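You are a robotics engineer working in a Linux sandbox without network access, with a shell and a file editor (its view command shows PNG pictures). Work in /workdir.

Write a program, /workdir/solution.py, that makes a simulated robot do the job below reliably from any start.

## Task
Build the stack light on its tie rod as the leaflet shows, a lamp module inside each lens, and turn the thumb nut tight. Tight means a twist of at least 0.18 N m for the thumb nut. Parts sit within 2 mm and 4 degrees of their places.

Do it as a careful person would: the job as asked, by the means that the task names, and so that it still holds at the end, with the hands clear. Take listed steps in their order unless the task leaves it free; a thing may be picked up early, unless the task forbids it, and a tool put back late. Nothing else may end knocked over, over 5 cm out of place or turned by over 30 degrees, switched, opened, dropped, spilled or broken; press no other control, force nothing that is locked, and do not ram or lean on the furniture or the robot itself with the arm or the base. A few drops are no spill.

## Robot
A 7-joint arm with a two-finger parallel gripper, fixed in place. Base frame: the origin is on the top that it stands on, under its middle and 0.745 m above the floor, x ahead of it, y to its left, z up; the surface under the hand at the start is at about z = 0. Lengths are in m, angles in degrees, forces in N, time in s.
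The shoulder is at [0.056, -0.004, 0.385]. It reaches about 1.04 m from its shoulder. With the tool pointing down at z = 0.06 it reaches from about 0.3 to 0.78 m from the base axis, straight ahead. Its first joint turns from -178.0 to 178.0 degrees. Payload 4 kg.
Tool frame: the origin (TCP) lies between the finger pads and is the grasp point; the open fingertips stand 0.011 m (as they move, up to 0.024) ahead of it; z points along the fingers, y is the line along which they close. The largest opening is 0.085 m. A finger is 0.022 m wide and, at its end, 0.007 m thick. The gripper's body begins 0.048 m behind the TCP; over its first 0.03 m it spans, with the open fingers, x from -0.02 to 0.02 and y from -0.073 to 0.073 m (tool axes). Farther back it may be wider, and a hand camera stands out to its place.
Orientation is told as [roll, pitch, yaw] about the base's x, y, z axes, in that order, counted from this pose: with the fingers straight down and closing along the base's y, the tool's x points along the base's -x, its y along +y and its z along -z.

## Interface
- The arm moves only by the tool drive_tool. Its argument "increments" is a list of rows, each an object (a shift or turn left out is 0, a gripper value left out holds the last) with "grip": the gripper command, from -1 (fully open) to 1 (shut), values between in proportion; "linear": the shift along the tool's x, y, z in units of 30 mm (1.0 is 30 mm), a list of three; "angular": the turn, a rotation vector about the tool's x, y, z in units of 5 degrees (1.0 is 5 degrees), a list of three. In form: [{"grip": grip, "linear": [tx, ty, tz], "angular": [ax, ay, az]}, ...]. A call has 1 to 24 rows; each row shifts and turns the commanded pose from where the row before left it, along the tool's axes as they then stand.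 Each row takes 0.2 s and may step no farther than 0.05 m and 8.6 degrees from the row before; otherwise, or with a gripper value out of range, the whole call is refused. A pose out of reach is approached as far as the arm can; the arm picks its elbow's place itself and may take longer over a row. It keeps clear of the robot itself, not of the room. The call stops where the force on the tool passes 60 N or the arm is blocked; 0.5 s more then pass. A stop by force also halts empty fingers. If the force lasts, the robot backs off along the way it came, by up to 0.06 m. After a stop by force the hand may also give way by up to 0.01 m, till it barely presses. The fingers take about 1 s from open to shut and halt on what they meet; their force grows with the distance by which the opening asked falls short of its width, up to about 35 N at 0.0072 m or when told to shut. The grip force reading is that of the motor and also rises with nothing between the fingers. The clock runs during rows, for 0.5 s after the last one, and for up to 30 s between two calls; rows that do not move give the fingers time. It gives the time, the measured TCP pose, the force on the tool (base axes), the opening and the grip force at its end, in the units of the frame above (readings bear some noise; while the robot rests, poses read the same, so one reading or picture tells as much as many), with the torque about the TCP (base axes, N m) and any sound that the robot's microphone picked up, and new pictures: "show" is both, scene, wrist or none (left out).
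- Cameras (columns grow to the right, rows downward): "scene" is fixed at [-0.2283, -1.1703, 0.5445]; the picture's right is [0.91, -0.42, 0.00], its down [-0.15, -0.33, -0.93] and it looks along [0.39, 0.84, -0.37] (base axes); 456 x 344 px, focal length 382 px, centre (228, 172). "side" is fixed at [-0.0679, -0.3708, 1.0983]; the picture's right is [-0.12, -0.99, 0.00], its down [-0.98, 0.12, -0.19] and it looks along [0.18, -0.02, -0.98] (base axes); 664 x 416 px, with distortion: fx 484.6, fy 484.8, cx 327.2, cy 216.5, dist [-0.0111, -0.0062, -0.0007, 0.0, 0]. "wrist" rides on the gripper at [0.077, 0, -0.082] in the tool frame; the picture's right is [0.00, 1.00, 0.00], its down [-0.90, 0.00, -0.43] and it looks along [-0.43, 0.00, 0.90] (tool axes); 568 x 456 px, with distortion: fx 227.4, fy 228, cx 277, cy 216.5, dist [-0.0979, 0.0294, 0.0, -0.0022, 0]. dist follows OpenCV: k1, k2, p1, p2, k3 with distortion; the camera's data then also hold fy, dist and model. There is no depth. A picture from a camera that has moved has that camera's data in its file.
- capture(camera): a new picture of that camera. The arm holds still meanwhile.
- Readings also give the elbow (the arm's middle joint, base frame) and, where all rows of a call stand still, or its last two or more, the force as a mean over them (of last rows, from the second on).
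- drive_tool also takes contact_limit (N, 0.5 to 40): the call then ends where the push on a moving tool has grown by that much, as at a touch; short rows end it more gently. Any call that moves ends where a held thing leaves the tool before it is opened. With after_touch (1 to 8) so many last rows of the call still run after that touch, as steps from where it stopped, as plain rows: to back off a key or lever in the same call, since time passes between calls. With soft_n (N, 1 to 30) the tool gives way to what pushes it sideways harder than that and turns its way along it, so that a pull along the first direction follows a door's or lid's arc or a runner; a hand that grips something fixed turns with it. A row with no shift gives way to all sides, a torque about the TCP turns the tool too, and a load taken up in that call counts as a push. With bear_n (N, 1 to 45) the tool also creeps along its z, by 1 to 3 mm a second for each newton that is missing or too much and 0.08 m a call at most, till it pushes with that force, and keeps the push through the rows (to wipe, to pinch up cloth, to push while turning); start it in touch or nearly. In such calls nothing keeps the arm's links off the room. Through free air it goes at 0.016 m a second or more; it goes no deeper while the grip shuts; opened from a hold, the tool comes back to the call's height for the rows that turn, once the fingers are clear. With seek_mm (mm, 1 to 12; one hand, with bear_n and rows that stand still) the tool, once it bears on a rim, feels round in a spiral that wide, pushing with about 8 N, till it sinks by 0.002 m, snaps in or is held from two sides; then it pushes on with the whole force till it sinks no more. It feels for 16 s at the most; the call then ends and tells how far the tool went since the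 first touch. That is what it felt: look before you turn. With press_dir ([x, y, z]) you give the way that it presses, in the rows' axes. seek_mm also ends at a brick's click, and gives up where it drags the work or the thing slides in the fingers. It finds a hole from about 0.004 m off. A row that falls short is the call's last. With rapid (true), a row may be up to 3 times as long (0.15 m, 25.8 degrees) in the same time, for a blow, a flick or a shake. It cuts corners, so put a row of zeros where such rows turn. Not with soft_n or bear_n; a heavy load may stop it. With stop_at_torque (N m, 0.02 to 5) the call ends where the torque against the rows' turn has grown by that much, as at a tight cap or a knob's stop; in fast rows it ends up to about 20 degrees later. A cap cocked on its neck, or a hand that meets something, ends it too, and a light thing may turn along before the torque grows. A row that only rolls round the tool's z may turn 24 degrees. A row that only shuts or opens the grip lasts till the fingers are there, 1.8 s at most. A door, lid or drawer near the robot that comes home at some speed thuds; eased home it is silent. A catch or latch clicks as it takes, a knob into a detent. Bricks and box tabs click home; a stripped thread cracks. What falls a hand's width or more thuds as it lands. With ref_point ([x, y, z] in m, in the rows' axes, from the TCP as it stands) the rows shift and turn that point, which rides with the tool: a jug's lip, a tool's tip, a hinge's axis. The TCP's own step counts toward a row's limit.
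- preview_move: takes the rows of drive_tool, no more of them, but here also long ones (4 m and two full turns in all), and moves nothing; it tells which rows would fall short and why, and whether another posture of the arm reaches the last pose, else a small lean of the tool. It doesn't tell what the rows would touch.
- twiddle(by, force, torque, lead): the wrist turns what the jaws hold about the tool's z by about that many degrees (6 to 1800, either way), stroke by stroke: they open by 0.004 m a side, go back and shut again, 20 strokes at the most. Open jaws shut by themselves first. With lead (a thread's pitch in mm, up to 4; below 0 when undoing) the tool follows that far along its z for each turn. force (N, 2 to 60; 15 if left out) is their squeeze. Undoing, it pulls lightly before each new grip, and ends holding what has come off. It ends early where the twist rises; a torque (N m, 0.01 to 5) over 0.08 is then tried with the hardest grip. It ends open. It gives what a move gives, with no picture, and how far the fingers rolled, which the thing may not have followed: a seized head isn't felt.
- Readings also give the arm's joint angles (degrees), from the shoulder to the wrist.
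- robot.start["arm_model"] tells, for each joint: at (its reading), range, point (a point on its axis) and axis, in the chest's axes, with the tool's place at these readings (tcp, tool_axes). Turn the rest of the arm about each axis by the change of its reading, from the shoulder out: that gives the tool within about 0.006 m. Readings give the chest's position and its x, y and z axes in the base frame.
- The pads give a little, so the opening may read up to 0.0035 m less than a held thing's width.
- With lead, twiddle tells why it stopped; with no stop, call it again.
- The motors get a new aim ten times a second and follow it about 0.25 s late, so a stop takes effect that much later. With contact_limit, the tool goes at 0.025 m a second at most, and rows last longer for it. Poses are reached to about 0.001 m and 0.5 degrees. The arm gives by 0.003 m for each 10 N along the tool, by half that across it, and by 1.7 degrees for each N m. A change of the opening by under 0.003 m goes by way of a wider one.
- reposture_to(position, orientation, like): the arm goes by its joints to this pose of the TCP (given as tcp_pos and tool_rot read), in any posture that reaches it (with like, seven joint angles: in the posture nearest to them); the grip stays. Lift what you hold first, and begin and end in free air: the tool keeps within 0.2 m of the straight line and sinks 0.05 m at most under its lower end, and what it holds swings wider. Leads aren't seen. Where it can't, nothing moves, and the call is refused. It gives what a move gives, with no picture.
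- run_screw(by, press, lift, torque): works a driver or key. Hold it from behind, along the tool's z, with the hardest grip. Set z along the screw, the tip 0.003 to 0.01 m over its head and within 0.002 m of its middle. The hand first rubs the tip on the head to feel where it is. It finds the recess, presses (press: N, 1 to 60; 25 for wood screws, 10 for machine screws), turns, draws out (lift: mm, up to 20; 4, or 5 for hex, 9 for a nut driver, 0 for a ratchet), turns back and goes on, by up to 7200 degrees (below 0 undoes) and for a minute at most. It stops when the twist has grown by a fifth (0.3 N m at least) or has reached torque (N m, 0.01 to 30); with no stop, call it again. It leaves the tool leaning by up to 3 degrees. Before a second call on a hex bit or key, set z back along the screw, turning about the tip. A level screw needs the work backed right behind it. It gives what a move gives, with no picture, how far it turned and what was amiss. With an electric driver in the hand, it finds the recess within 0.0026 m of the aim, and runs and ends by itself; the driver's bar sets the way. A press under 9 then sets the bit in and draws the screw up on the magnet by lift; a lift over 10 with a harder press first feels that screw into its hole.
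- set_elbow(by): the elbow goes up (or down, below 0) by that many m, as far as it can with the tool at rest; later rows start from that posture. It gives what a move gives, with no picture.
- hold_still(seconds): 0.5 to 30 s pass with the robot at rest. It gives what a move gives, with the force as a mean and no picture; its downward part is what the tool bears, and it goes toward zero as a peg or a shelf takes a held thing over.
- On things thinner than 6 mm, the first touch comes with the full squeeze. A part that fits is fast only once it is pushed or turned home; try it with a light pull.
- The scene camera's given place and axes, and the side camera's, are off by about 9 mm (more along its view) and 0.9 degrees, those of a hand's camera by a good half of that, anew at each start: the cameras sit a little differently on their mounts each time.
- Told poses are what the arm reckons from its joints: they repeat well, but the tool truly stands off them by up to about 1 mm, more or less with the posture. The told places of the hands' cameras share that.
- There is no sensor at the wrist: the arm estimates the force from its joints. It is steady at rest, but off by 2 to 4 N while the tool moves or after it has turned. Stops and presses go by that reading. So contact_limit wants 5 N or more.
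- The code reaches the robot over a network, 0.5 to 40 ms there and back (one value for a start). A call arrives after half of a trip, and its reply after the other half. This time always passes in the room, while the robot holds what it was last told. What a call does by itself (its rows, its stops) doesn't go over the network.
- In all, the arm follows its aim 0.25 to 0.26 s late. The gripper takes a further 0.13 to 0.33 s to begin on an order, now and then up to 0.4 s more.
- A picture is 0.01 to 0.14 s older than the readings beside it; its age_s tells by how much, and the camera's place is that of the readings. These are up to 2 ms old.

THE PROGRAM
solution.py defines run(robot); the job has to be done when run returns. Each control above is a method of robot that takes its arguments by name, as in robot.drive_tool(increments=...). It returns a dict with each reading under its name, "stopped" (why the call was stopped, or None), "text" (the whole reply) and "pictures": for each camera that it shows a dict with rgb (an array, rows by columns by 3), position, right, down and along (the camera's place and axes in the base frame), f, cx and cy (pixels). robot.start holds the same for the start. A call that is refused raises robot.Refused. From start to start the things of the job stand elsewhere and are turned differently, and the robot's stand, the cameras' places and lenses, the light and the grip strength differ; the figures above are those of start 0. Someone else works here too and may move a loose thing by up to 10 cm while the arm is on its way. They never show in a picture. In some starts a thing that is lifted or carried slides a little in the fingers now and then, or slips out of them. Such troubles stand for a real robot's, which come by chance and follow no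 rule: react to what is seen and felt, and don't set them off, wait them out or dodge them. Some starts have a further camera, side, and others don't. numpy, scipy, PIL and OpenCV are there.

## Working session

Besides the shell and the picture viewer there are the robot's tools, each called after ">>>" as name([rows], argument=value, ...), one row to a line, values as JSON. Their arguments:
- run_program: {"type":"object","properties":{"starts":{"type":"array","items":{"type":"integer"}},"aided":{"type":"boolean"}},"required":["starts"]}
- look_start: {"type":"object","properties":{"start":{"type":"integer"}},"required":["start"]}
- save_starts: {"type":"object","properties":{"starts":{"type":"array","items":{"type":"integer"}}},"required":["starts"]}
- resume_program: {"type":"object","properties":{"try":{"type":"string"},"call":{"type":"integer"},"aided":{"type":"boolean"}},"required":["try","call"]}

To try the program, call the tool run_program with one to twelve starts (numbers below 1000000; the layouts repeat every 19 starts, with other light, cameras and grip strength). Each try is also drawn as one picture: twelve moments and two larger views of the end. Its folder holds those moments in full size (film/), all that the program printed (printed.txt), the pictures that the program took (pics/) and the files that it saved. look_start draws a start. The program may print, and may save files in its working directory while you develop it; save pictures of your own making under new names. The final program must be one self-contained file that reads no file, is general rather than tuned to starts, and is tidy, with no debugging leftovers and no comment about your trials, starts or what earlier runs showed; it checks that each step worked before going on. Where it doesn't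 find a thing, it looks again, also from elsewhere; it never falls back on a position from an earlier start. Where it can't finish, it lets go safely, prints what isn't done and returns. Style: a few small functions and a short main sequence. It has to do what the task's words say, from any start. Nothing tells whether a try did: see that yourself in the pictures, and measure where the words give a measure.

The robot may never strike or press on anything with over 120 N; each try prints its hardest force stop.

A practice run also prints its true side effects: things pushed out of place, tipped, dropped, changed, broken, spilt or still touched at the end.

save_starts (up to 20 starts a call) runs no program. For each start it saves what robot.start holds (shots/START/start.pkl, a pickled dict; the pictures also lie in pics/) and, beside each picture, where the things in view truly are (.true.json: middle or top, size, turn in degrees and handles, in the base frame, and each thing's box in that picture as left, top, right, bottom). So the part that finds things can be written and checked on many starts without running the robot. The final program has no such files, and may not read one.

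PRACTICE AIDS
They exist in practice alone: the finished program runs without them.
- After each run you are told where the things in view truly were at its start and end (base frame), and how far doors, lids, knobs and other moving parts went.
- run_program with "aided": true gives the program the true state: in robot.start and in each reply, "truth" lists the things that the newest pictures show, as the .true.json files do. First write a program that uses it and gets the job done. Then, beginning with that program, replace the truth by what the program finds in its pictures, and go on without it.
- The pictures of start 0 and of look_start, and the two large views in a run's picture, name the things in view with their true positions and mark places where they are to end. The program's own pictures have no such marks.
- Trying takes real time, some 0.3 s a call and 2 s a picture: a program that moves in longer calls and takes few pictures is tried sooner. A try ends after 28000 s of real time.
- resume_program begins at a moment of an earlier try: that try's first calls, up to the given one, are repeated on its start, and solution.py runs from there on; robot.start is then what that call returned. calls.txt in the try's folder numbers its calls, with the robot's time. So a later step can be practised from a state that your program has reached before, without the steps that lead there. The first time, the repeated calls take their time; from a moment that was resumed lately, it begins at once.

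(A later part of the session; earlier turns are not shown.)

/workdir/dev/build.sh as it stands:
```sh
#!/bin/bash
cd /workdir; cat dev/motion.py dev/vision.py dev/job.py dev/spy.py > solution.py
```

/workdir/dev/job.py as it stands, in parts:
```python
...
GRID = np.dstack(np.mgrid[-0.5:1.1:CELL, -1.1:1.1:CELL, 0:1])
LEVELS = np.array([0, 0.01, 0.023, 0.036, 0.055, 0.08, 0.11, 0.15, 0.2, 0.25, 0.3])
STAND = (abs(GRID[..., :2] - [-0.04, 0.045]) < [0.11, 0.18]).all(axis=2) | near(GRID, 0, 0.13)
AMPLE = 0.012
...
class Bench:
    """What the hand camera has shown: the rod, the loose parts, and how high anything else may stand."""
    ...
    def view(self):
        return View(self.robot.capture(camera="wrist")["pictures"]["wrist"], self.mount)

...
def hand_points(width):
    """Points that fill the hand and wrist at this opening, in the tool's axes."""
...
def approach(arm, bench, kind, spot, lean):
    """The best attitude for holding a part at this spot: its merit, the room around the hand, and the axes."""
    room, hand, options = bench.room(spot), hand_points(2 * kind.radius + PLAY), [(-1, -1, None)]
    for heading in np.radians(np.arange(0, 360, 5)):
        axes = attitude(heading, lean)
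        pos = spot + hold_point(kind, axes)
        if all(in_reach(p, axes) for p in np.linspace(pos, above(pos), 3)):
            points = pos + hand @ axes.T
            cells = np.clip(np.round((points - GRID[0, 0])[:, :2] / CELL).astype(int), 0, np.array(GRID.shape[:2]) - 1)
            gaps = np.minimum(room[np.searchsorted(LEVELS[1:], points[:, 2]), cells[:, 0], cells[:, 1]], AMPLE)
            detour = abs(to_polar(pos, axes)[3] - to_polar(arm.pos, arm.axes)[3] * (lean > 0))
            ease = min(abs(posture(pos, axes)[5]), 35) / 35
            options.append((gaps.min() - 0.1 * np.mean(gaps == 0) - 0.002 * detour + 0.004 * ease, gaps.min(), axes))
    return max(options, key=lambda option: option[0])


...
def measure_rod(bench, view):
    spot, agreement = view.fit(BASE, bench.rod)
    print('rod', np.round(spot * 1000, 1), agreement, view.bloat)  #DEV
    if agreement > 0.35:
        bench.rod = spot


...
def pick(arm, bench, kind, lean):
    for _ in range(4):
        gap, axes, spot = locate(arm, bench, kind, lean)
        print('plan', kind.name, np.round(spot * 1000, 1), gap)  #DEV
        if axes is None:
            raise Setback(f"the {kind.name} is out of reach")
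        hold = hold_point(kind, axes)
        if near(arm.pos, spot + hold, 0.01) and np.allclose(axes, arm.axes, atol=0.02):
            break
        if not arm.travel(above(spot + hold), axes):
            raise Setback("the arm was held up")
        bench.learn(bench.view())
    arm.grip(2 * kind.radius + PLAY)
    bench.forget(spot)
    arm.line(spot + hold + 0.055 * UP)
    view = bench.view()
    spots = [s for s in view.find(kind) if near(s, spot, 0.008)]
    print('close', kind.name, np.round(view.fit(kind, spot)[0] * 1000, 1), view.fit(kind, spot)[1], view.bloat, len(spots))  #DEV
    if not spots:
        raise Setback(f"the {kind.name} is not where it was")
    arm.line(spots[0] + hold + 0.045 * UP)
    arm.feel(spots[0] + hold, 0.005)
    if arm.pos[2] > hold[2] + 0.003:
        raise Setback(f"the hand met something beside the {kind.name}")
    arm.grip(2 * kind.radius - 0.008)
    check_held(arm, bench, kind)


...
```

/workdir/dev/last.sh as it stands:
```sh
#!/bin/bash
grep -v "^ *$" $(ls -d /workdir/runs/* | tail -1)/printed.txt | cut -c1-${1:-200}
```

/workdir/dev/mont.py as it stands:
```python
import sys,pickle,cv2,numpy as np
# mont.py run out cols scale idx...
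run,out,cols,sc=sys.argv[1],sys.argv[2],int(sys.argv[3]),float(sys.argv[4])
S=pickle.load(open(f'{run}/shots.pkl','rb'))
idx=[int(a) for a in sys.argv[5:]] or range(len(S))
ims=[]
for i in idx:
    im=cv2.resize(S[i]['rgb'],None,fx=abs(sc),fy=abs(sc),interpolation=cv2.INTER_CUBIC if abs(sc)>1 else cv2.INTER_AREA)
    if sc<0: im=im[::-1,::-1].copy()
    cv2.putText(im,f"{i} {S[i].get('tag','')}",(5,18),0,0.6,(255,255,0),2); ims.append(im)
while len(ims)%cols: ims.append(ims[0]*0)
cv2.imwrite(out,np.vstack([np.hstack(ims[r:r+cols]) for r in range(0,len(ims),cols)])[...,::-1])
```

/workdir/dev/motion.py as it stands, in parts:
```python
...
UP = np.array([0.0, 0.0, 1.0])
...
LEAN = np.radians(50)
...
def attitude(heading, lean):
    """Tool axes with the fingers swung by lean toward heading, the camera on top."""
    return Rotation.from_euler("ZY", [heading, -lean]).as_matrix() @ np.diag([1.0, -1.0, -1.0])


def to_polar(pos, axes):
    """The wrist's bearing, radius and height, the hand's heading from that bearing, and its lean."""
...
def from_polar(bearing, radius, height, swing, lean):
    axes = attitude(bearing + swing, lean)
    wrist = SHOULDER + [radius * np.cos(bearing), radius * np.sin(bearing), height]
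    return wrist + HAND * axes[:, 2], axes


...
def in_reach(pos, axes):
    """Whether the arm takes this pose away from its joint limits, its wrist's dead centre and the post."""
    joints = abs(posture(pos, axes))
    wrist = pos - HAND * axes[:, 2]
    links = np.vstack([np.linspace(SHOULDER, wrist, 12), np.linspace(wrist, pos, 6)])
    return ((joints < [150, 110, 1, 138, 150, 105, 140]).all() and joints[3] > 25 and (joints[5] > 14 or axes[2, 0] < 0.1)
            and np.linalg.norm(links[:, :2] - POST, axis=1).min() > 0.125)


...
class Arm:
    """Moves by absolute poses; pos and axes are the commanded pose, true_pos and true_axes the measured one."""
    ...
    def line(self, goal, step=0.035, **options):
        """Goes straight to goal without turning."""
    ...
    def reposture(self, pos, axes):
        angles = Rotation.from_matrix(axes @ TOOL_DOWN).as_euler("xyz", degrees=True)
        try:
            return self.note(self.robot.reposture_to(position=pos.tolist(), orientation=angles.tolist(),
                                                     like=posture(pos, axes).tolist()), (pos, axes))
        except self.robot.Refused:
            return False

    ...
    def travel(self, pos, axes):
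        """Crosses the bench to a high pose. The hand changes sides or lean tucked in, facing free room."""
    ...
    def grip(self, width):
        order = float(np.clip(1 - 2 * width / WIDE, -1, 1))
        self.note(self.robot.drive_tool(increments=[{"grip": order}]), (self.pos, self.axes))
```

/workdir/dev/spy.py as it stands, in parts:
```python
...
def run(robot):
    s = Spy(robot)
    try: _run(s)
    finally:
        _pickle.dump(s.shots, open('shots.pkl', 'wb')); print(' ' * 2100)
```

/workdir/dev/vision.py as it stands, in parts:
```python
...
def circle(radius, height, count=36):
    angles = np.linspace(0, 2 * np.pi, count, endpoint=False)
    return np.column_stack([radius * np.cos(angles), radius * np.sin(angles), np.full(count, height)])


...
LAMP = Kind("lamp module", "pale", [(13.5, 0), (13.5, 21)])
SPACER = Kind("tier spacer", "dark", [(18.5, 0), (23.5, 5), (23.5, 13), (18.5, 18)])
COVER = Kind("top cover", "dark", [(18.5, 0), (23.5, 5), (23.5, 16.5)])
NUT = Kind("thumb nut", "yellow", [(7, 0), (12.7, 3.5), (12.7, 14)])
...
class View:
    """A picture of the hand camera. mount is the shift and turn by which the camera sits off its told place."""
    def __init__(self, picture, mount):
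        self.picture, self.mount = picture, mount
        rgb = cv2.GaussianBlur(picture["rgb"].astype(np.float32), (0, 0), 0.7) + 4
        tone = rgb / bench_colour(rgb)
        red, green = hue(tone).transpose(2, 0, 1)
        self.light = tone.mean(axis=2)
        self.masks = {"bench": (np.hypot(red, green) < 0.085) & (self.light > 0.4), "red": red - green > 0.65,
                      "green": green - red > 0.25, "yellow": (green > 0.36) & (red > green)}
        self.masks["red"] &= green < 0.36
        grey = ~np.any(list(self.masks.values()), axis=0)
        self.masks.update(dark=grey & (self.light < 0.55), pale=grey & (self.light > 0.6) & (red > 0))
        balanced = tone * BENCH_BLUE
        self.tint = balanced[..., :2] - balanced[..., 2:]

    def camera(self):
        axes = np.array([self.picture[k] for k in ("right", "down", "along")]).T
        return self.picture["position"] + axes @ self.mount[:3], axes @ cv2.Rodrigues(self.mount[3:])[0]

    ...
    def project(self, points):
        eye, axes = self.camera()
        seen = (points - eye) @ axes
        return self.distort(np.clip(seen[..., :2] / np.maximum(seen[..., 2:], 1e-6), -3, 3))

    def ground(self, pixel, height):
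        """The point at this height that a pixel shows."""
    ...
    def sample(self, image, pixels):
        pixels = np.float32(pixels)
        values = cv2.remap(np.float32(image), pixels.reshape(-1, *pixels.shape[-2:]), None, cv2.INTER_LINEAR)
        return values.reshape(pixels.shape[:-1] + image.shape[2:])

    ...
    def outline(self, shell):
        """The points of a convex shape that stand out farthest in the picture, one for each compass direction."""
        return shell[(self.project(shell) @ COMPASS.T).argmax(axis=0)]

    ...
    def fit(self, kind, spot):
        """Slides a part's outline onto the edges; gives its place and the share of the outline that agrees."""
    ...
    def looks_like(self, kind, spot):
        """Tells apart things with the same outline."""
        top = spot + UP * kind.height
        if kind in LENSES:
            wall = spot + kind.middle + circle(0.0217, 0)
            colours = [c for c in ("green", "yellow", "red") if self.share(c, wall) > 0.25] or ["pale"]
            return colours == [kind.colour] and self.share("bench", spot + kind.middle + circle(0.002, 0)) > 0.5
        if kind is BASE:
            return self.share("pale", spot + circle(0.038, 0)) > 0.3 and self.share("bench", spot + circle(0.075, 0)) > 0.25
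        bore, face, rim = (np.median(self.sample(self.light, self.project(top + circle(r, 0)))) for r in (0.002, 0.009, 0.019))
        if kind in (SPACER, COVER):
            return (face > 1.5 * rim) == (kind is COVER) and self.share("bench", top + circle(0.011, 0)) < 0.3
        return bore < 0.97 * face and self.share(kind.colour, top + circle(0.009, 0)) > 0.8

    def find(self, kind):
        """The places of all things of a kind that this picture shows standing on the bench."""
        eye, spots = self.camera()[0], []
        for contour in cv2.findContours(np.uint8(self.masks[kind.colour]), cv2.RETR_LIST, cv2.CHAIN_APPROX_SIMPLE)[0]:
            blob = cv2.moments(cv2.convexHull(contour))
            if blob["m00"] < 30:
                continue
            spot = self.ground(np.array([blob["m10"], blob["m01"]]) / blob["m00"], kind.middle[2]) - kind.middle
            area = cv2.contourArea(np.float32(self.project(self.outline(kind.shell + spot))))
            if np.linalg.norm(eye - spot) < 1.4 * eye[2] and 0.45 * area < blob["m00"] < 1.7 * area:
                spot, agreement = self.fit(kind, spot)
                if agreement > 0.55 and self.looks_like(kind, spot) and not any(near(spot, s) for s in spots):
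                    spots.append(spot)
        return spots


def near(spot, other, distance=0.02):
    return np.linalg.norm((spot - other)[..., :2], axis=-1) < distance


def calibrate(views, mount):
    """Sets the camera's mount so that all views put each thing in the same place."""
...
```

```bash
cd /workdir; dev/last.sh 220 | grep -v '^#' | head -120;  dev/last.sh 420 | grep '^#' | tail -22
```

```text
mount [  2.9  -2.1   0.2  -6.8 -12.8   2.1] 53 0.17242057635206975
rod [ 196.  -384.5   -0. ]
mount [  3.   -2.2   0.2  -6.9 -13.1   2.2] 66 0.18357719668612993
rod [ 196.3 -384.8   -0. ] 0.905380476502312 -0.19395012501578288
rod [ 196.2 -384.6   -0. ] 0.8718691141746134 -0.2495927014106728
plan lamp module [ 284.2 -328.2    0. ] 0.012
plan lamp module [ 284.  -328.4    0. ] 0.012
close lamp module [ 284.2 -328.8    0. ] 0.8982255844498178 0.05107822181337216 1
held lamp module [ 284.5 -329.     0.7] [-0.1 -0.1  0. ] 0.55 -0.1
held lamp module [ 284.1 -328.4  275.2] [-0.1  0.   0. ] 0.41 -0.34
held lamp module [ 195.9 -384.5  242.2] [-1.8  1.1  0. ] 0.14 1.06
SEAT lamp module 0.8
plan white lens [  49.2 -463.8    0. ] 0.012
plan white lens [  49.3 -463.4    0. ] 0.012
close white lens [  49.6 -463.8    0. ] 0.9667910509486536 -0.03631862091499295 1
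held white lens [  50.  -464.     0.6] [-0.5 -0.5  0. ] 0.65 -0.53
held white lens [  49.8 -464.   276.3] [-0.3 -0.6  0. ] 0.65 -0.58
held white lens [ 196.3 -384.7  241.5] [-0.5 -0.2  0. ] 0.39 -0.53
SEAT white lens 0.4
plan tier spacer [ 134.4 -196.1    0. ] 0.012
plan tier spacer [ 134.8 -196.1    0. ] 0.012
close tier spacer [ 134.2 -196.4    0. ] 0.9576242366110245 -0.35188026841102754 0
SETBACK the tier spacer is not where it was
plan tier spacer [ 134.5 -196.2    0. ] 0.012
close tier spacer [ 134.2 -196.2    0. ] 0.9483314789353673 -0.3707307430947529 1
SETBACK the hand met something beside the tier spacer
plan tier spacer [ 134.3 -196.3    0. ] 0.012
close tier spacer [ 134.3 -196.3    0. ] 0.9493187170277103 -0.377821116101505 0
SETBACK the tier spacer is not where it was
#112 pick/travel/sweep/reposture t174.8 p[142.3 -190.8 300.2] F[1.0 0.1 0.4] o60.5 g0 q[-11 20 0 134 -144 -70 20]   
#113 pick/view PIC 20 
#114 pick/grip t176.9 p[142.3 -190.8 300.3] F[0.7 0.0 0.5] o61.1 g0 q[-11 20 0 134 -144 -70 20]   
#115 pick/line t178.8 p[141.1 -190.2 79.4] F[1.4 0.6 0.2] o61.1 g0 q[-5 63 7 135 -126 -34 -13]   
#116 pick/view PIC 21 
#117 rise/line t181.1 p[141.4 -191.1 300.2] F[0.2 0.8 -0.1] o61.1 g0 q[-12 20 0 134 -144 -70 20]   
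#118 grip t182.4 p[141.5 -191.1 300.1] F[1.0 0.4 -0.7] o85.3 g0 q[-12 20 0 134 -144 -70 20]   
#119 view PIC 22 
#120 pick/grip t184.4 p[141.5 -191.1 300.1] F[0.7 0.3 -0.6] o61.1 g0 q[-12 20 0 134 -144 -70 20]   
#121 pick/line t186.4 p[140.9 -191.3 78.7] F[1.0 1.3 0.4] o61.1 g0 q[-6 63 7 134 -125 -34 -14]   
#122 pick/view PIC 23 
#123 pick/line t187.3 p[141.4 -191.0 74.7] F[-0.2 0.6 0.1] o61.1 g0 q[-6 64 7 134 -125 -34 -14]  {'out of reach, approached as far as the arm can': "row 1 (row 1: the arm would meet the robot's body; short by 0.005 m and 0.0 degrees)"} 
#124 pick/feel/line t188.0 p[141.6 -190.9 74.0] F[0.2 0.2 0.0] o61.1 g0 q[-6 64 7 134 -124 -34 -14]  {'out of reach, approached as far as the arm can': "row 1 (row 1: the arm would meet the robot's body; short by 0.004 m and 0.0 degrees)"} 
#125 rise/line t190.1 p[141.5 -190.0 299.7] F[0.6 0.1 -1.6] o61.1 g0 q[-12 20 -1 134 -144 -70 20]   
#126 grip t191.4 p[141.5 -190.0 299.6] F[0.6 0.9 -1.0] o85.3 g0 q[-12 20 -1 134 -144 -70 20]   
#127 view PIC 24 
#128 pick/grip t193.5 p[141.5 -190.0 299.6] F[0.9 0.6 -0.8] o61.1 g0 q[-12 20 -1 134 -144 -70 20]   
#129 pick/line t195.4 p[141.9 -190.7 79.8] F[0.7 1.2 0.3] o61.1 g0 q[-6 63 7 135 -125 -35 -14]   
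#130 pick/view PIC 25 
#131 rise/line t197.5 p[140.8 -190.4 299.8] F[0.5 -0.3 -0.6] o61.1 g0 q[-12 19 -1 134 -144 -70 20]   
#132 grip t198.8 p[141.7 -190.9 299.7] F[0.7 -0.3 -1.1] o85.3 g0 q[-12 20 -1 134 -144 -70 20]   
#133 view PIC 26 
```

```bash
cd /workdir && python dev/mont.py runs/013_start0 pics/a.png 3 1 20 21 9 && cat > dev/exp3.py <<'E'
def run(robot):
    import pickle
    a = Arm(robot); out=[]; rng=np.random.default_rng(0)
    a.reposture(*from_polar(-0.9,0.33,0.38,0,0)); a.free_bearing=-1.0
    def rows(poses):
        return [{"linear": (axes.T @ (p2 - pos) / 0.03).tolist(), "angular": (Rotation.from_matrix(axes.T @ a2).as_rotvec(degrees=True) / 5).tolist(),"grip":-0.43} for (pos, axes), (p2, a2) in zip([(a.pos, a.axes)] + poses, poses)]
    a.grip(0.061)
    for sign in (-1,1):
        a.travel(*from_polar(-0.9,0.3,0.115,sign*2.0,LEAN)); a.travel(*from_polar(0,0.3,0.115,sign*2.0,LEAN))
        n=0
        while n<130:
            b=rng.uniform(-1.7,1.7); r=rng.uniform(0.17,0.25)+0.1*(b>1.0)*rng.uniform(); ax=attitude(rng.uniform(-np.pi,np.pi),LEAN); p=np.array([r*np.cos(b),r*np.sin(b),0.024]); top=np.r_[p[:2],0.3]
            if not(in_reach(p,ax) and in_reach(top,ax)) or to_polar(p,ax)[3]*sign<0: continue
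            n+=1
            rep=robot.preview_move(increments=rows([from_polar(*q) for q in np.linspace(to_polar(a.pos,a.axes),to_polar(top,ax),7)[1:]]+[(p,ax)]))
            out.append((p,ax,rep['text']))
    pickle.dump(out,open('prev.pkl','wb'))
E
cat dev/motion.py dev/exp3.py > solution.py
```

```text
(no output)
```

View /workdir/pics/a.png

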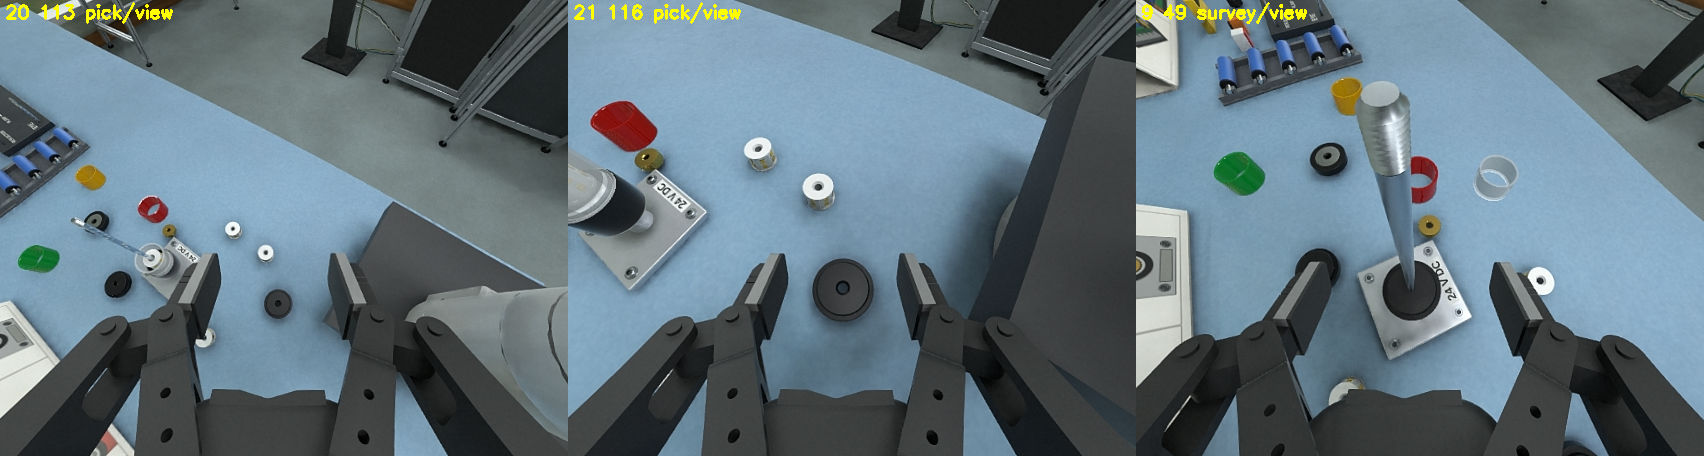

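>>> run_program(starts=[0], aided=true)

```text
start 0: the program ran to its end; ended at 62 s after 288 calls; force stops 0; side effects: none; picture: runs/014_start0/film.png
truly, at the start (base frame, m): lamp module middle [0.245, -0.262, 0.011], turned 162.0 degrees; white lens middle [0.049, -0.464, 0.016], turned -137.0 degrees; tier spacer middle [0.338, -0.234, 0.009], turned -89.0 degrees; lamp module middle [0.076, -0.341, 0.011], turned -153.0 degrees; green lens middle [0.339, -0.61, 0.016], turned -151.0 degrees; tier spacer middle [0.134, -0.196, 0.009], turned -140.0 degrees; lamp module middle [0.077, -0.264, 0.011], turned -140.0 degrees; yellow lens middle [0.166, -0.685, 0.016], turned 16.0 degrees; tier spacer middle [0.277, -0.449, 0.009], turned 136.0 degrees; lamp module middle [0.284, -0.329, 0.011], turned -23.0 degrees; red lens middle [0.136, -0.501, 0.016], turned 39.0 degrees; top cover middle [0.226, -0.584, 0.009], turned -79.0 degrees; thumb nut middle [0.148, -0.444, 0.007], turned 84.0 degrees
truly, at the end (base frame, m): lamp module middle [0.245, -0.262, 0.011], turned 162.0 degrees; white lens middle [0.049, -0.464, 0.016], turned -137.0 degrees; tier spacer middle [0.338, -0.234, 0.009], turned -89.0 degrees; lamp module middle [0.076, -0.341, 0.011], turned -153.0 degrees; green lens middle [0.339, -0.61, 0.016], turned -151.0 degrees; tier spacer middle [0.134, -0.196, 0.009], turned -140.0 degrees; lamp module middle [0.077, -0.264, 0.011], turned -140.0 degrees; yellow lens middle [0.166, -0.685, 0.016], turned 16.0 degrees; tier spacer middle [0.277, -0.449, 0.009], turned 136.0 degrees; lamp module middle [0.284, -0.329, 0.011], turned -23.0 degrees; red lens middle [0.136, -0.501, 0.016], turned 39.0 degrees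; top cover middle [0.226, -0.584, 0.009], turned -79.0 degrees; thumb nut middle [0.148, -0.444, 0.007], turned 84.0 degrees
```

```bash
cd /workdir && python - <<'E'
import pickle,glob,collections,re
o=pickle.load(open(sorted(glob.glob('runs/*/prev.pkl'))[-1],'rb'))
c=collections.Counter(re.sub(r'-?\d+\.\d+','#',t)[:330] for p,a,t in o)
for k,v in c.most_common(8): print(v,k)
E
```

```text
163 every row is in reach
74 would fall short: row 7 (row 7: the arm would meet the robot's body; short by # m and # degrees; no clear posture reaches the last pose from here; it does with the tool turned by [#, #, #] degrees about the base axes)
22 would fall short: row 7 (row 7: the arm would meet the robot's body; short by # m and # degrees; another posture of the arm reaches the last pose)
1 would fall short: row 7 (row 7: the arm would meet the robot's body; short by # m and # degrees; no clear posture reaches the last pose from here)
```

```bash
cd /workdir && cat > dev/b1.py <<'E'
import pickle,glob,re
exec(open('dev/motion.py').read()+open('dev/vision.py').read()+open('dev/job.py').read())
o=pickle.load(open('runs/014_start0/prev.pkl','rb')); H=hand_points(0.061)
im=np.full((1000,1200,3),255,np.uint8); px=lambda p:np.int32(np.stack([600-p[...,1]*1600,800-p[...,0]*1600],-1))
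free=np.zeros((1000,1200),np.uint8)
rows=[]
for p,a,t in o:
    m=re.search(r'short by ([\d.]+)',t); short=float(m.group(1)) if m else 0
    P=p+short*UP+H@a.T
    d=np.linalg.norm(np.maximum(abs(P-[-0.04,0.045,0.05])-[0.105,0.175,0.05],0),axis=1); 
    rows.append((short,d.min(),*P[d.argmin()],np.degrees(np.arctan2(p[1],p[0])),np.hypot(*p[:2]),np.degrees(to_polar(p,a)[3]),np.hypot(*P[:,:2].T).min()))
    if not m:
        for q in px(P[P[:,2]<0.1]): cv2.circle(im,tuple(q.tolist()),6,(200,255,200),-1)
for p,a,t in o:
    m=re.search(r'short by ([\d.]+)',t)
    cv2.line(im,tuple(px(p).tolist()),tuple(px(p-0.1*a[:,2]).tolist()),(0,0,255) if m else (0,120,0),1); cv2.circle(im,tuple(px(p).tolist()),3,(0,0,255) if m else (0,120,0),-1)
cv2.rectangle(im,tuple(px(np.array([-0.145,-0.13])).tolist()),tuple(px(np.array([0.065,0.22])).tolist()),(0,0,0)); cv2.circle(im,(600,800),200,(0,0,0))
cv2.imwrite('pics/a.png',im[250:])
r=np.array(rows); np.set_printoptions(precision=3,suppress=True,linewidth=150)
b=r[r[:,0]>0]; print(b[np.argsort(b[:,5])][::3]); print('ok',np.sort(r[r[:,0]==0,1])[:12], np.sort(r[r[:,0]==0,-1])[:12])
E
python dev/b1.py
```

```text
[[   0.091    0.002   -0.03    -0.131    0.101  -97.398    0.174 -136.528    0.109]
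 [   0.072    0.001    0.018   -0.125    0.101  -78.588    0.196  141.014    0.114]
 [   0.073    0.001    0.061   -0.131    0.098  -75.219    0.184 -139.932    0.122]
 [   0.036    0.016    0.076   -0.14     0.106  -70.449    0.23  -131.084    0.159]
 [   0.073    0.005    0.064   -0.135    0.1    -67.502    0.194 -138.516    0.127]
 [   0.066    0.014    0.073   -0.137    0.109  -66.452    0.22  -131.875    0.148]
 [   0.072    0.021    0.069   -0.151    0.092  -66.158    0.211 -137.449    0.147]
 [   0.072    0.001    0.063   -0.123    0.101  -62.432    0.209  139.425    0.121]
 [   0.086    0.023    0.082   -0.114    0.115  -56.253    0.21   138.035    0.114]
 [   0.065    0.037    0.098   -0.148    0.094  -54.884    0.224 -137.877    0.159]
 [   0.093    0.024    0.082   -0.143    0.111  -53.132    0.204 -140.059    0.136]
 [   0.053    0.009    0.071   -0.137    0.099  -49.379    0.236  138.38     0.154]
 [   0.073    0.024    0.08    -0.122    0.119  -44.714    0.23   138.387    0.144]
 [   0.089    0.05     0.114   -0.133    0.107  -42.113    0.213 -140.125    0.144]
 [   0.046    0.036    0.095   -0.118    0.119  -25.837    0.233  139.689    0.15 ]
 [   0.01     0.015    0.079    0.182    0.106   24.157    0.248 -135.675    0.16 ]
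 [   0.068    0.027    0.084    0.168    0.12    34.26     0.239 -139.302    0.158]
 [   0.101    0.036    0.096    0.167    0.119   54.172    0.232  135.752    0.164]
 [   0.101    0.017    0.078    0.144    0.111   57.55     0.204  139.833    0.138]
 [   0.101    0.03     0.088    0.19     0.119   60.125    0.25   133.647    0.184]
 [   0.101    0.027    0.084    0.183    0.119   61.899    0.245  138.165    0.187]
 [   0.101    0.01     0.075    0.179    0.102   64.174    0.232  130.93     0.16 ]
 [   0.069    0.015    0.077    0.229    0.087   68.684    0.285  134.166    0.227]
 [   0.101    0.002    0.056    0.178    0.102   70.987    0.226  134.327    0.16 ]
 [   0.073    0.004    0.065    0.224    0.1     73.514    0.278  121.457    0.204]
 [   0.083    0.       0.057    0.217    0.095   73.745    0.269  119.652    0.192]
 [   0.101    0.002    0.049    0.189    0.102   74.714    0.235  134.315    0.172]
 [   0.037    0.013    0.062    0.233    0.066   75.95     0.287  134.103    0.23 ]
 [   0.101    0.002    0.042    0.205    0.102   79.113    0.249  136.247    0.193]
 [   0.072    0.001    0.047    0.209    0.101   83.009    0.28   120.013    0.205]
 [   0.101    0.002    0.028    0.207    0.102   84.211    0.247  139.306    0.196]
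 [   0.089    0.001    0.018    0.216    0.101   87.444    0.261  128.663    0.195]
 [   0.063    0.       0.029    0.215    0.097   89.736    0.282  119.176    0.208]]
ok [0.    0.    0.    0.    0.    0.    0.    0.    0.    0.    0.    0.001] [0.112 0.12  0.121 0.121 0.123 0.124 0.126 0.126 0.127 0.132 0.133 0.134]
```

View /workdir/pics/a.png

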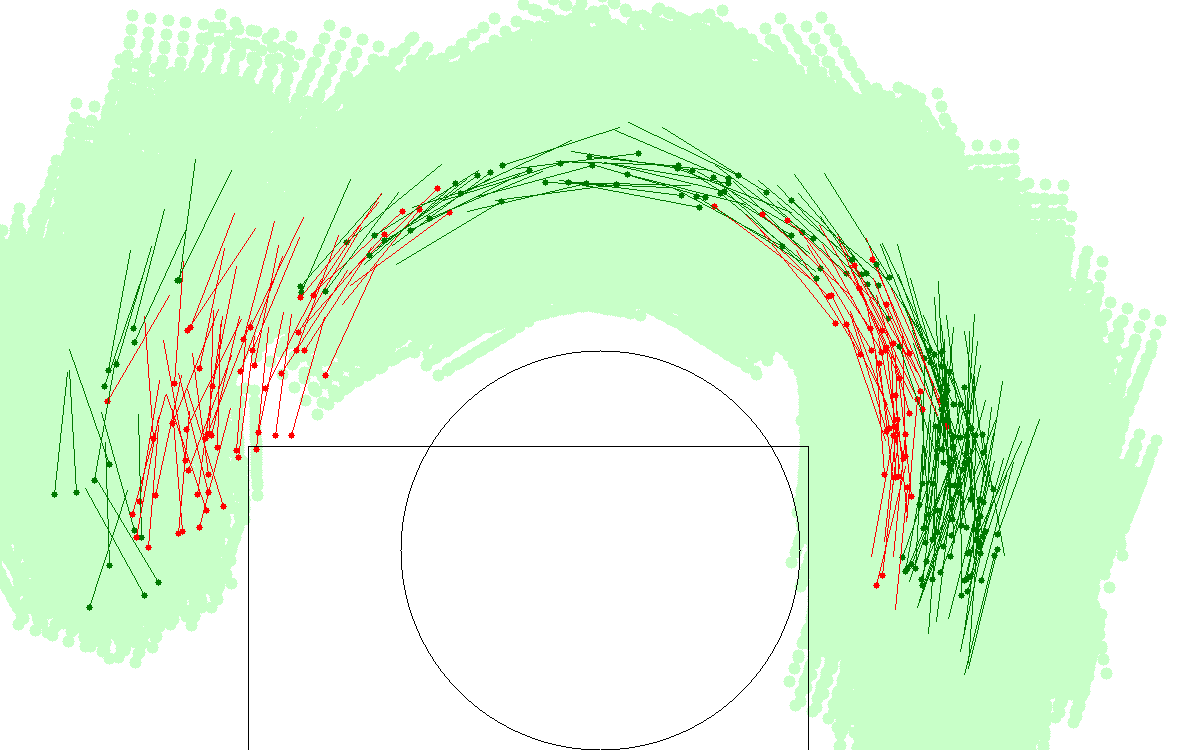

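```bash
cd /workdir && cat > dev/b2.py <<'E'
import pickle,glob,re,json
exec(open('dev/motion.py').read()+open('dev/vision.py').read()+open('dev/job.py').read())
o=pickle.load(open('runs/014_start0/prev.pkl','rb')); H=hand_points(0.061)
for xm in (0.11,0.12,0.13,0.14,0.15):
  for y0,y1,zt in ((-0.125,0.215,0.1),(-0.13,0.22,0.11)):
    fp=fn=0
    for p,a,t in o:
        P=p+H@a.T; hit=((P[:,0]<xm)&(P[:,0]>-0.15)&(P[:,1]>y0)&(P[:,1]<y1)&(P[:,2]<zt)).any(); s='short' in t
        fp+=hit and not s; fn+=s and not hit
    print(xm,y0,y1,zt,'false alarms',fp,'missed',fn)
# parts near the stand in all layouts
for s in range(19):
    T=set()
    for k in range(s,60,19):
        for f in glob.glob(f'/workdir/shots/{k}/pics/*.true.json'):
            T|={(t['name'],*t['centre'][:2]) for t in json.load(open(f))['things']}
    print(s,len(T),[(n[:6],x,y) for n,x,y in T if np.linalg.norm(np.maximum(abs(np.array([x,y])-[-0.01,0.045])-[0.14,0.175],0))<0.1])
E
python dev/b2.py
```

```text
0.11 -0.125 0.215 0.1 false alarms 9 missed 8
0.11 -0.13 0.22 0.11 false alarms 21 missed 6
0.12 -0.125 0.215 0.1 false alarms 15 missed 2
0.12 -0.13 0.22 0.11 false alarms 30 missed 0
0.13 -0.125 0.215 0.1 false alarms 26 missed 0
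0.13 -0.13 0.22 0.11 false alarms 41 missed 0
0.14 -0.125 0.215 0.1 false alarms 37 missed 0
0.14 -0.13 0.22 0.11 false alarms 52 missed 0
0.15 -0.125 0.215 0.1 false alarms 56 missed 0
0.15 -0.13 0.22 0.11 false alarms 69 missed 0
0 19 [('tier s', 0.134, -0.196)]
1 13 [('tier s', 0.205, 0.174), ('red le', 0.138, 0.318)]
2 13 []
3 17 []
4 16 [('top co', 0.195, 0.263), ('tier s', 0.177, 0.106)]
5 13 []
6 14 []
7 13 [('lamp m', 0.112, 0.244)]
8 17 [('lamp m', 0.154, 0.242)]
9 13 []
10 14 []
11 17 []
12 16 [('lamp m', 0.169, 0.223)]
13 19 []
14 15 []
15 13 []
16 14 []
17 17 [('tier s', 0.056, 0.309)]
18 15 []
```

```bash
cd /workdir && python - <<'E'
import pickle,cv2,numpy as np
s=pickle.load(open('shots/7/start.pkl','rb'))
m=s['arm_model']; print({k:(v if k!='joints' else [(j['at'],j['range']) for j in v]) for k,v in m.items()})
ims=[]
for k in (7,26,45,8,27,4):
    s=pickle.load(open(f'shots/{k}/start.pkl','rb')); p=s['pictures']; c='side' if 'side' in p else 'scene'
    ims.append(cv2.resize(p[c]['rgb'],(664,416)))
cv2.imwrite('pics/a.png',np.vstack([np.hstack(ims[:3]),np.hstack(ims[3:])])[...,::-1])
E
python dev/mont.py runs/012_start27 pics/b.png 2 1.3 2 3
```

```text
{'at': [23.45, 26.92, -17.46, 73.11, 7.93, 81.17, 139.52], 'range': [[-175.0, 175.0], [-126.0, 126.0], [-175.0, 175.0], [2.0, 145.0], [-175.0, 175.0], [-117.0, 117.0], [-175.0, 175.0]], 'point': [[0.06, 0.0, -0.1283], [0.0621, -0.0049, 0.0], [0.1521, 0.0271, 0.1876], [0.2354, 0.0699, 0.3761], [0.3884, 0.2082, 0.3448], [0.4681, 0.276, 0.3285], [0.4679, 0.276, 0.161]], 'axis': [[0.0, 0.0, 1.0], [-0.398, 0.9174, 0.0], [-0.4153, -0.1802, -0.8916], [-0.6251, 0.7687, 0.1358], [-0.7531, -0.6396, 0.1542], [-0.6474, 0.7621, -0.0005], [0.0003, 0.0009, 1.0]], 'slides': [False, False, False, False, False, False, False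], 'tcp': [0.4679, 0.2759, 0.019], 'tool_axes': [[-1.0, 0.0023, 0.0003], [0.0023, 1.0, -0.0009], [-0.0003, -0.0009, -1.0]]}
```

View /workdir/pics/a.png

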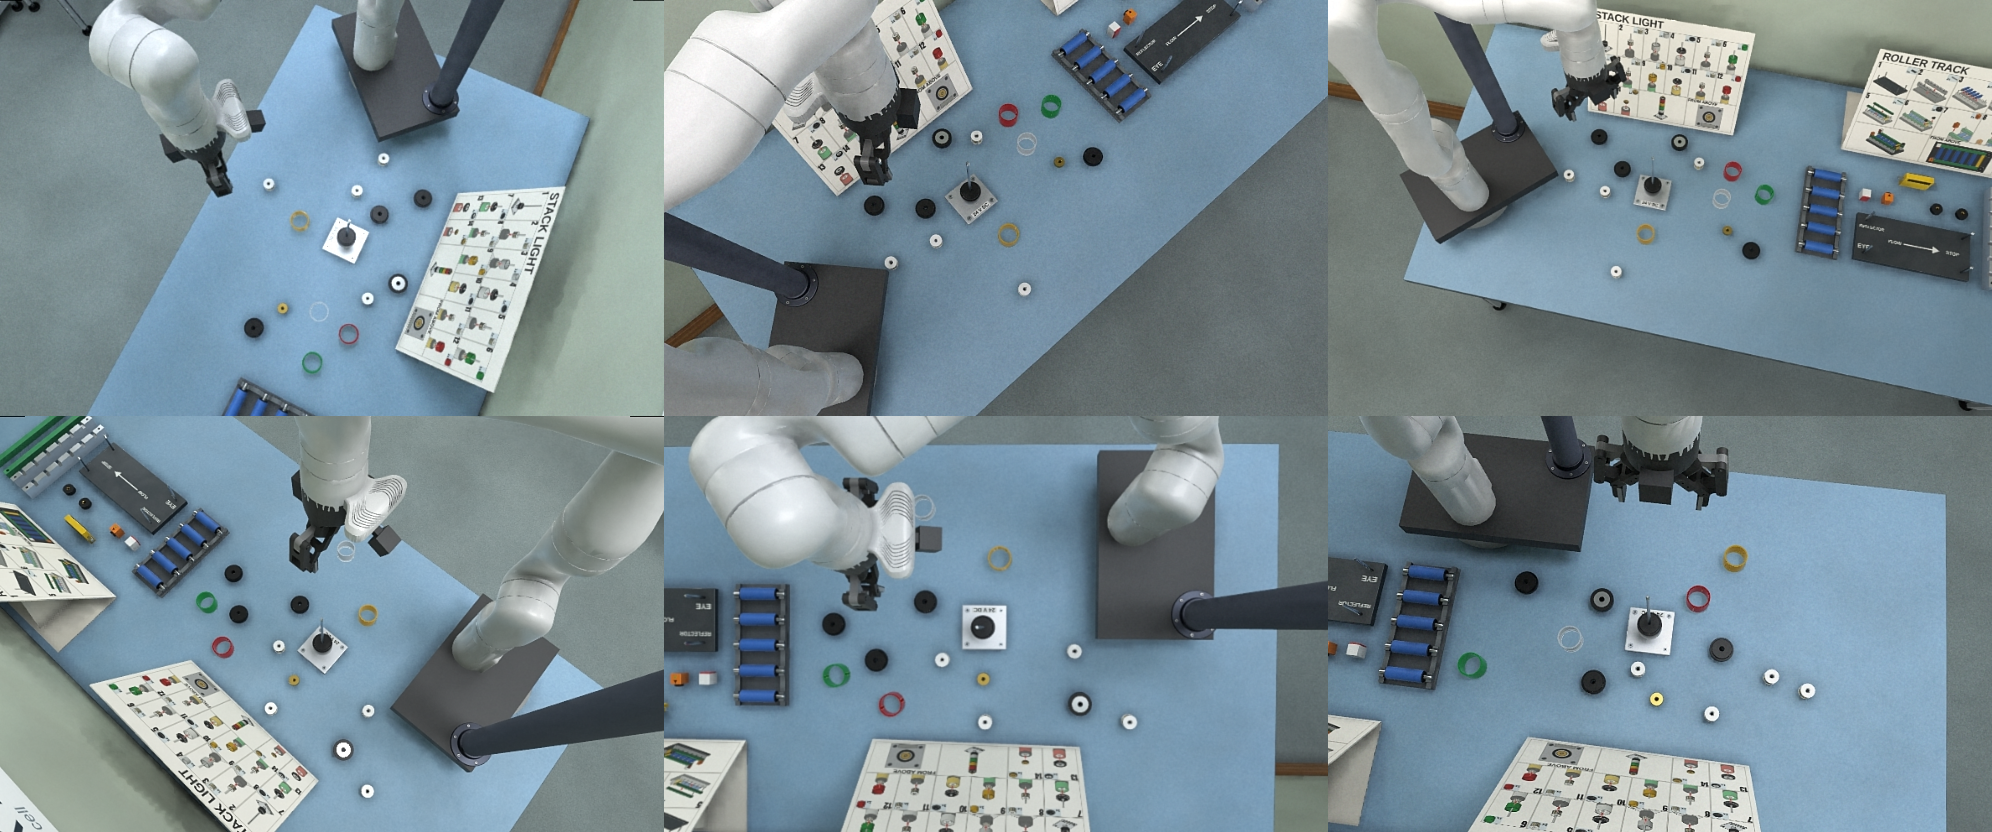

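View /workdir/pics/b.png

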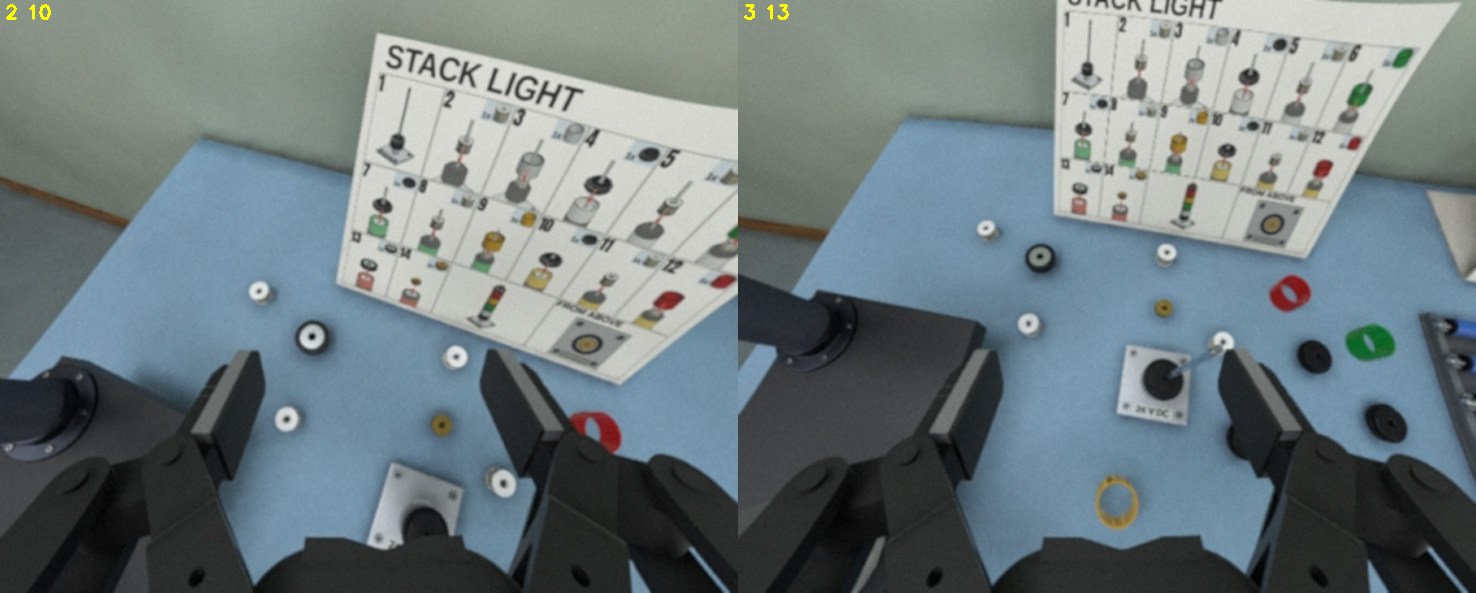

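```bash
cd /workdir
python - <<'E'
s=open('dev/job.py').read()
s=s.replace("(abs(GRID[..., :2] - [-0.04, 0.045]) < [0.11, 0.18]).all(axis=2) | near(GRID, 0, 0.13)","(abs(GRID[..., :2] - [-0.011, 0.045]) < [0.137, 0.172]).all(axis=2)")
open('dev/job.py','w').write(s)
m=open('dev/motion.py').read()
m=m.replace("[150, 110, 1, 138, 150, 105, 140]","[150, 110, 1, 138, 171, 110, 140]")
open('dev/motion.py','w').write(m)
E
cat > dev/v4.py <<'E'
import pickle,glob,time,sys,types
exec(open('dev/motion.py').read()+open('dev/vision.py').read()+open('dev/job.py').read())
np.set_printoptions(precision=2,suppress=True,linewidth=170)
st={}
for run in sorted(glob.glob('runs/01[23]*')):
    S=pickle.load(open(run+'/shots.pkl','rb')); b=Bench(None)
    views=[View(p,b.mount) for p in S]; calibrate(views[:8],b.mount)
    for v in views:
        for t in v.picture['truth']:
            k=[k for k in (SPACER,COVER,LAMP,NUT) if k.name==t['name']]
            if not k or t['centre'][2]>0.02: continue
            k=k[0]; s,ag=v.fit(k,np.r_[t['centre'][:2],0]); eye=v.camera()[0]
            if ag>0.55 and np.linalg.norm(eye-s)<1.4*eye[2]:
                st.setdefault(k.name,[]).append([np.median(v.sample(v.light,v.project(s+circle(r,k.height)))) for r in (0.002,0.009,0.0175,0.019,0.021)])
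for k,a in st.items():
    a=np.array(a); print(k,len(a)); 
    for n,x in (('face',a[:,1]),('bore/face',a[:,0]/a[:,1]),('face/rim',a[:,1]/a[:,3]),('face-rim',a[:,1]-a[:,3])): print('  ',n,np.percentile(x,[0,5,50,95,100]))
E
python dev/v4.py | grep -v mount
```

```text
tier spacer 96
   face [0.23 0.24 0.32 0.52 0.57]
   bore/face [0.24 0.27 0.51 0.83 2.43]
   face/rim [0.67 0.77 1.06 1.23 1.54]
   face-rim [-0.11 -0.07  0.02  0.08  0.19]
lamp module 145
   face [1.29 1.46 1.56 1.68 1.76]
   bore/face [0.26 0.29 0.46 0.69 0.9 ]
   face/rim [1.32 1.52 1.69 1.94 2.18]
   face-rim [0.31 0.5  0.64 0.82 0.88]
thumb nut 42
   face [0.63 0.66 0.81 1.53 1.65]
   bore/face [0.23 0.29 0.54 0.7  0.87]
   face/rim [0.69 0.7  0.89 1.98 2.39]
   face-rim [-0.29 -0.28 -0.1   0.75  0.89]
top cover 34
   face [0.7  0.76 1.   1.81 1.9 ]
   bore/face [0.11 0.12 0.21 0.4  0.43]
   face/rim [2.31 2.38 3.08 3.66 3.95]
   face-rim [0.47 0.52 0.67 1.18 1.38]
```

```bash
cd /workdir && python - <<'E'
s=open('dev/vision.py').read()
s=s.replace("(face > 1.5 * rim)","(face > rim + 0.33)").replace("bore < 0.97 * face","bore < 0.95 * face")
s=s.replace("(self.light < 0.55), pale=grey & (self.light > 0.6)","(self.light < 0.62), pale=grey & (self.light > 0.62)")
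a=s.index("    def find(self"); b=s.index("def near(")
s=s[:a]+'''    def confirm(self, kind, spot):
        """The exact place of a thing that should stand about here, or None."""
        spot, agreement = self.fit(kind, spot)
        return spot if agreement > 0.55 and self.looks_like(kind, spot) else None

    def find(self, kind):
        """The places of all things of a kind that this picture shows standing on the bench."""
        eye, spots = self.camera()[0], []
        for pixel, area in blobs(self.masks[kind.colour]) + blobs(~self.masks["bench"]):
            spot = self.ground(pixel, kind.middle[2]) - kind.middle
            due = cv2.contourArea(np.float32(self.project(self.outline(kind.shell + spot))))
            if np.linalg.norm(eye - spot) < 1.4 * eye[2] and 0.45 * due < area < 1.9 * due:
                spot = self.confirm(kind, spot)
                if spot is not None and not any(near(spot, known) for known in spots):
                    spots.append(spot)
        return spots


def blobs(mask):
    """The middle and the area of each patch in a mask."""
    contours = cv2.findContours(np.uint8(mask), cv2.RETR_LIST, cv2.CHAIN_APPROX_SIMPLE)[0]
    moments = [cv2.moments(cv2.convexHull(contour)) for contour in contours]
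    return [(np.array([m["m10"], m["m01"]]) / m["m00"], m["m00"]) for m in moments if 30 < m["m00"] < 20000]


'''+s[b:]
open('dev/vision.py','w').write(s)
s=open('dev/job.py').read()
s=s.replace("""    spots = [s for s in view.find(kind) if near(s, spot, 0.008)]
""","").replace(", view.bloat, len(spots))  #DEV\n    if not spots:",", view.bloat)  #DEV\n    spot = view.confirm(kind, spot)\n    if spot is None:").replace("spots[0] + hold","spot + hold")
open('dev/job.py','w').write(s)
s=open('dev/spy.py').read()
s=s.replace("print(' ' * 2100)","print(' ' * 2600)")
open('dev/spy.py','w').write(s)
E
dev/build.sh; python dev/v3.py 'runs/012*'
```

```text
mount [  0.7   0.2   1.1 -10.4   1.6  -6.4] 40 0.3343927722503949
runs/012_start12 13 t 4.8554909229278564 4.016133069992065
lamp m 12 147 | tier s 12 113 | lamp m 11 -97 | lamp m 8 -66 | tier s 12 41 | thumb  12 3 | lamp m 9 -156 | tier s 12 -110 | top co 9 -161 | green  6 73 | white  12 -38 | yellow 12 -124 | red le 9 -56 | tier s 12 -157 | 2.1118648052215576
mount [-1.1 -2.7 10.   1.8 -5.7 -0.9] 51 0.1964719059488404
runs/012_start25 13 t 5.2940144538879395 3.8598744869232178
lamp m 11 41 | tier s 12 -134 | red le 12 -22 | lamp m 12 -118 | lamp m 12 -99 | tier s 12 58 | lamp m 12 -94 | top co 12 -119 | tier s 12 -93 | thumb  12 2 | white  12 -86 | green  12 29 | yellow 12 -2 | tier s 12 -67 | 1.9829585552215576
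mount [-4.9 -4.8  5.1 -8.8 -4.3  3.6] 55 0.2561563572778509
runs/012_start27 13 t 5.250879764556885 3.5085599422454834
lamp m 9 -156 | lamp m 8 113 | top co 12 129 | lamp m 12 104 | lamp m 12 113 | thumb  12 2 | tier s 12 137 | white  12 -116 | yellow 12 160 | tier s 12 36 | tier s 12 11 | green  12 27 | red le 12 51 | tier s 12 -99 | 1.6851437091827393
mount [ 3.2 -1.8  8.2 -2.   4.4 -0.9] 54 0.16908233861323563
runs/012_start36 13 t 4.580209970474243 3.7780656814575195
tier s 12 124 | tier s 12 61 | lamp m 12 -29 | lamp m 12 -64 | top co 12 -64 | white  9 -60 | green  12 -139 | red le 0 -103 | lamp m 12 75 | yellow 12 94 | lamp m 12 -91 | tier s 12 -120 | thumb  12 -1 | tier s 12 -63 | 1.7069180011749268
mount [-2.1  2.   2.8 -1.1  7.6 -4.3] 49 0.3041004194558744
runs/012_start39 13 t 4.426197052001953 3.736795663833618
tier s 0 -153 | white  9 81 | red le 12 -155 | lamp m 12 -52 | lamp m 12 -118 | lamp m 12 -50 | tier s 12 -52 | top co 12 -64 | yellow 12 54 | tier s 12 -111 | thumb  12 -44 | lamp m 12 -109 | green  12 -72 | tier s 12 -49 | 1.9205939769744873
mount [-9.5 -1.4 14.1  1.3 -3.7  1.8] 61 0.2924793907806353
runs/012_start47 13 t 5.5531840324401855 4.052673101425171
lamp m 12 63 | tier s 12 89 | lamp m 12 -42 | lamp m 12 -52 | lamp m 8 84 | tier s 12 -148 | tier s 12 -51 | white  12 -102 | yellow 0 -97 | red le 12 -70 | top co 8 18 | thumb  12 -1 | green  12 -12 | tier s 12 -47 | 1.9686803817749023
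```

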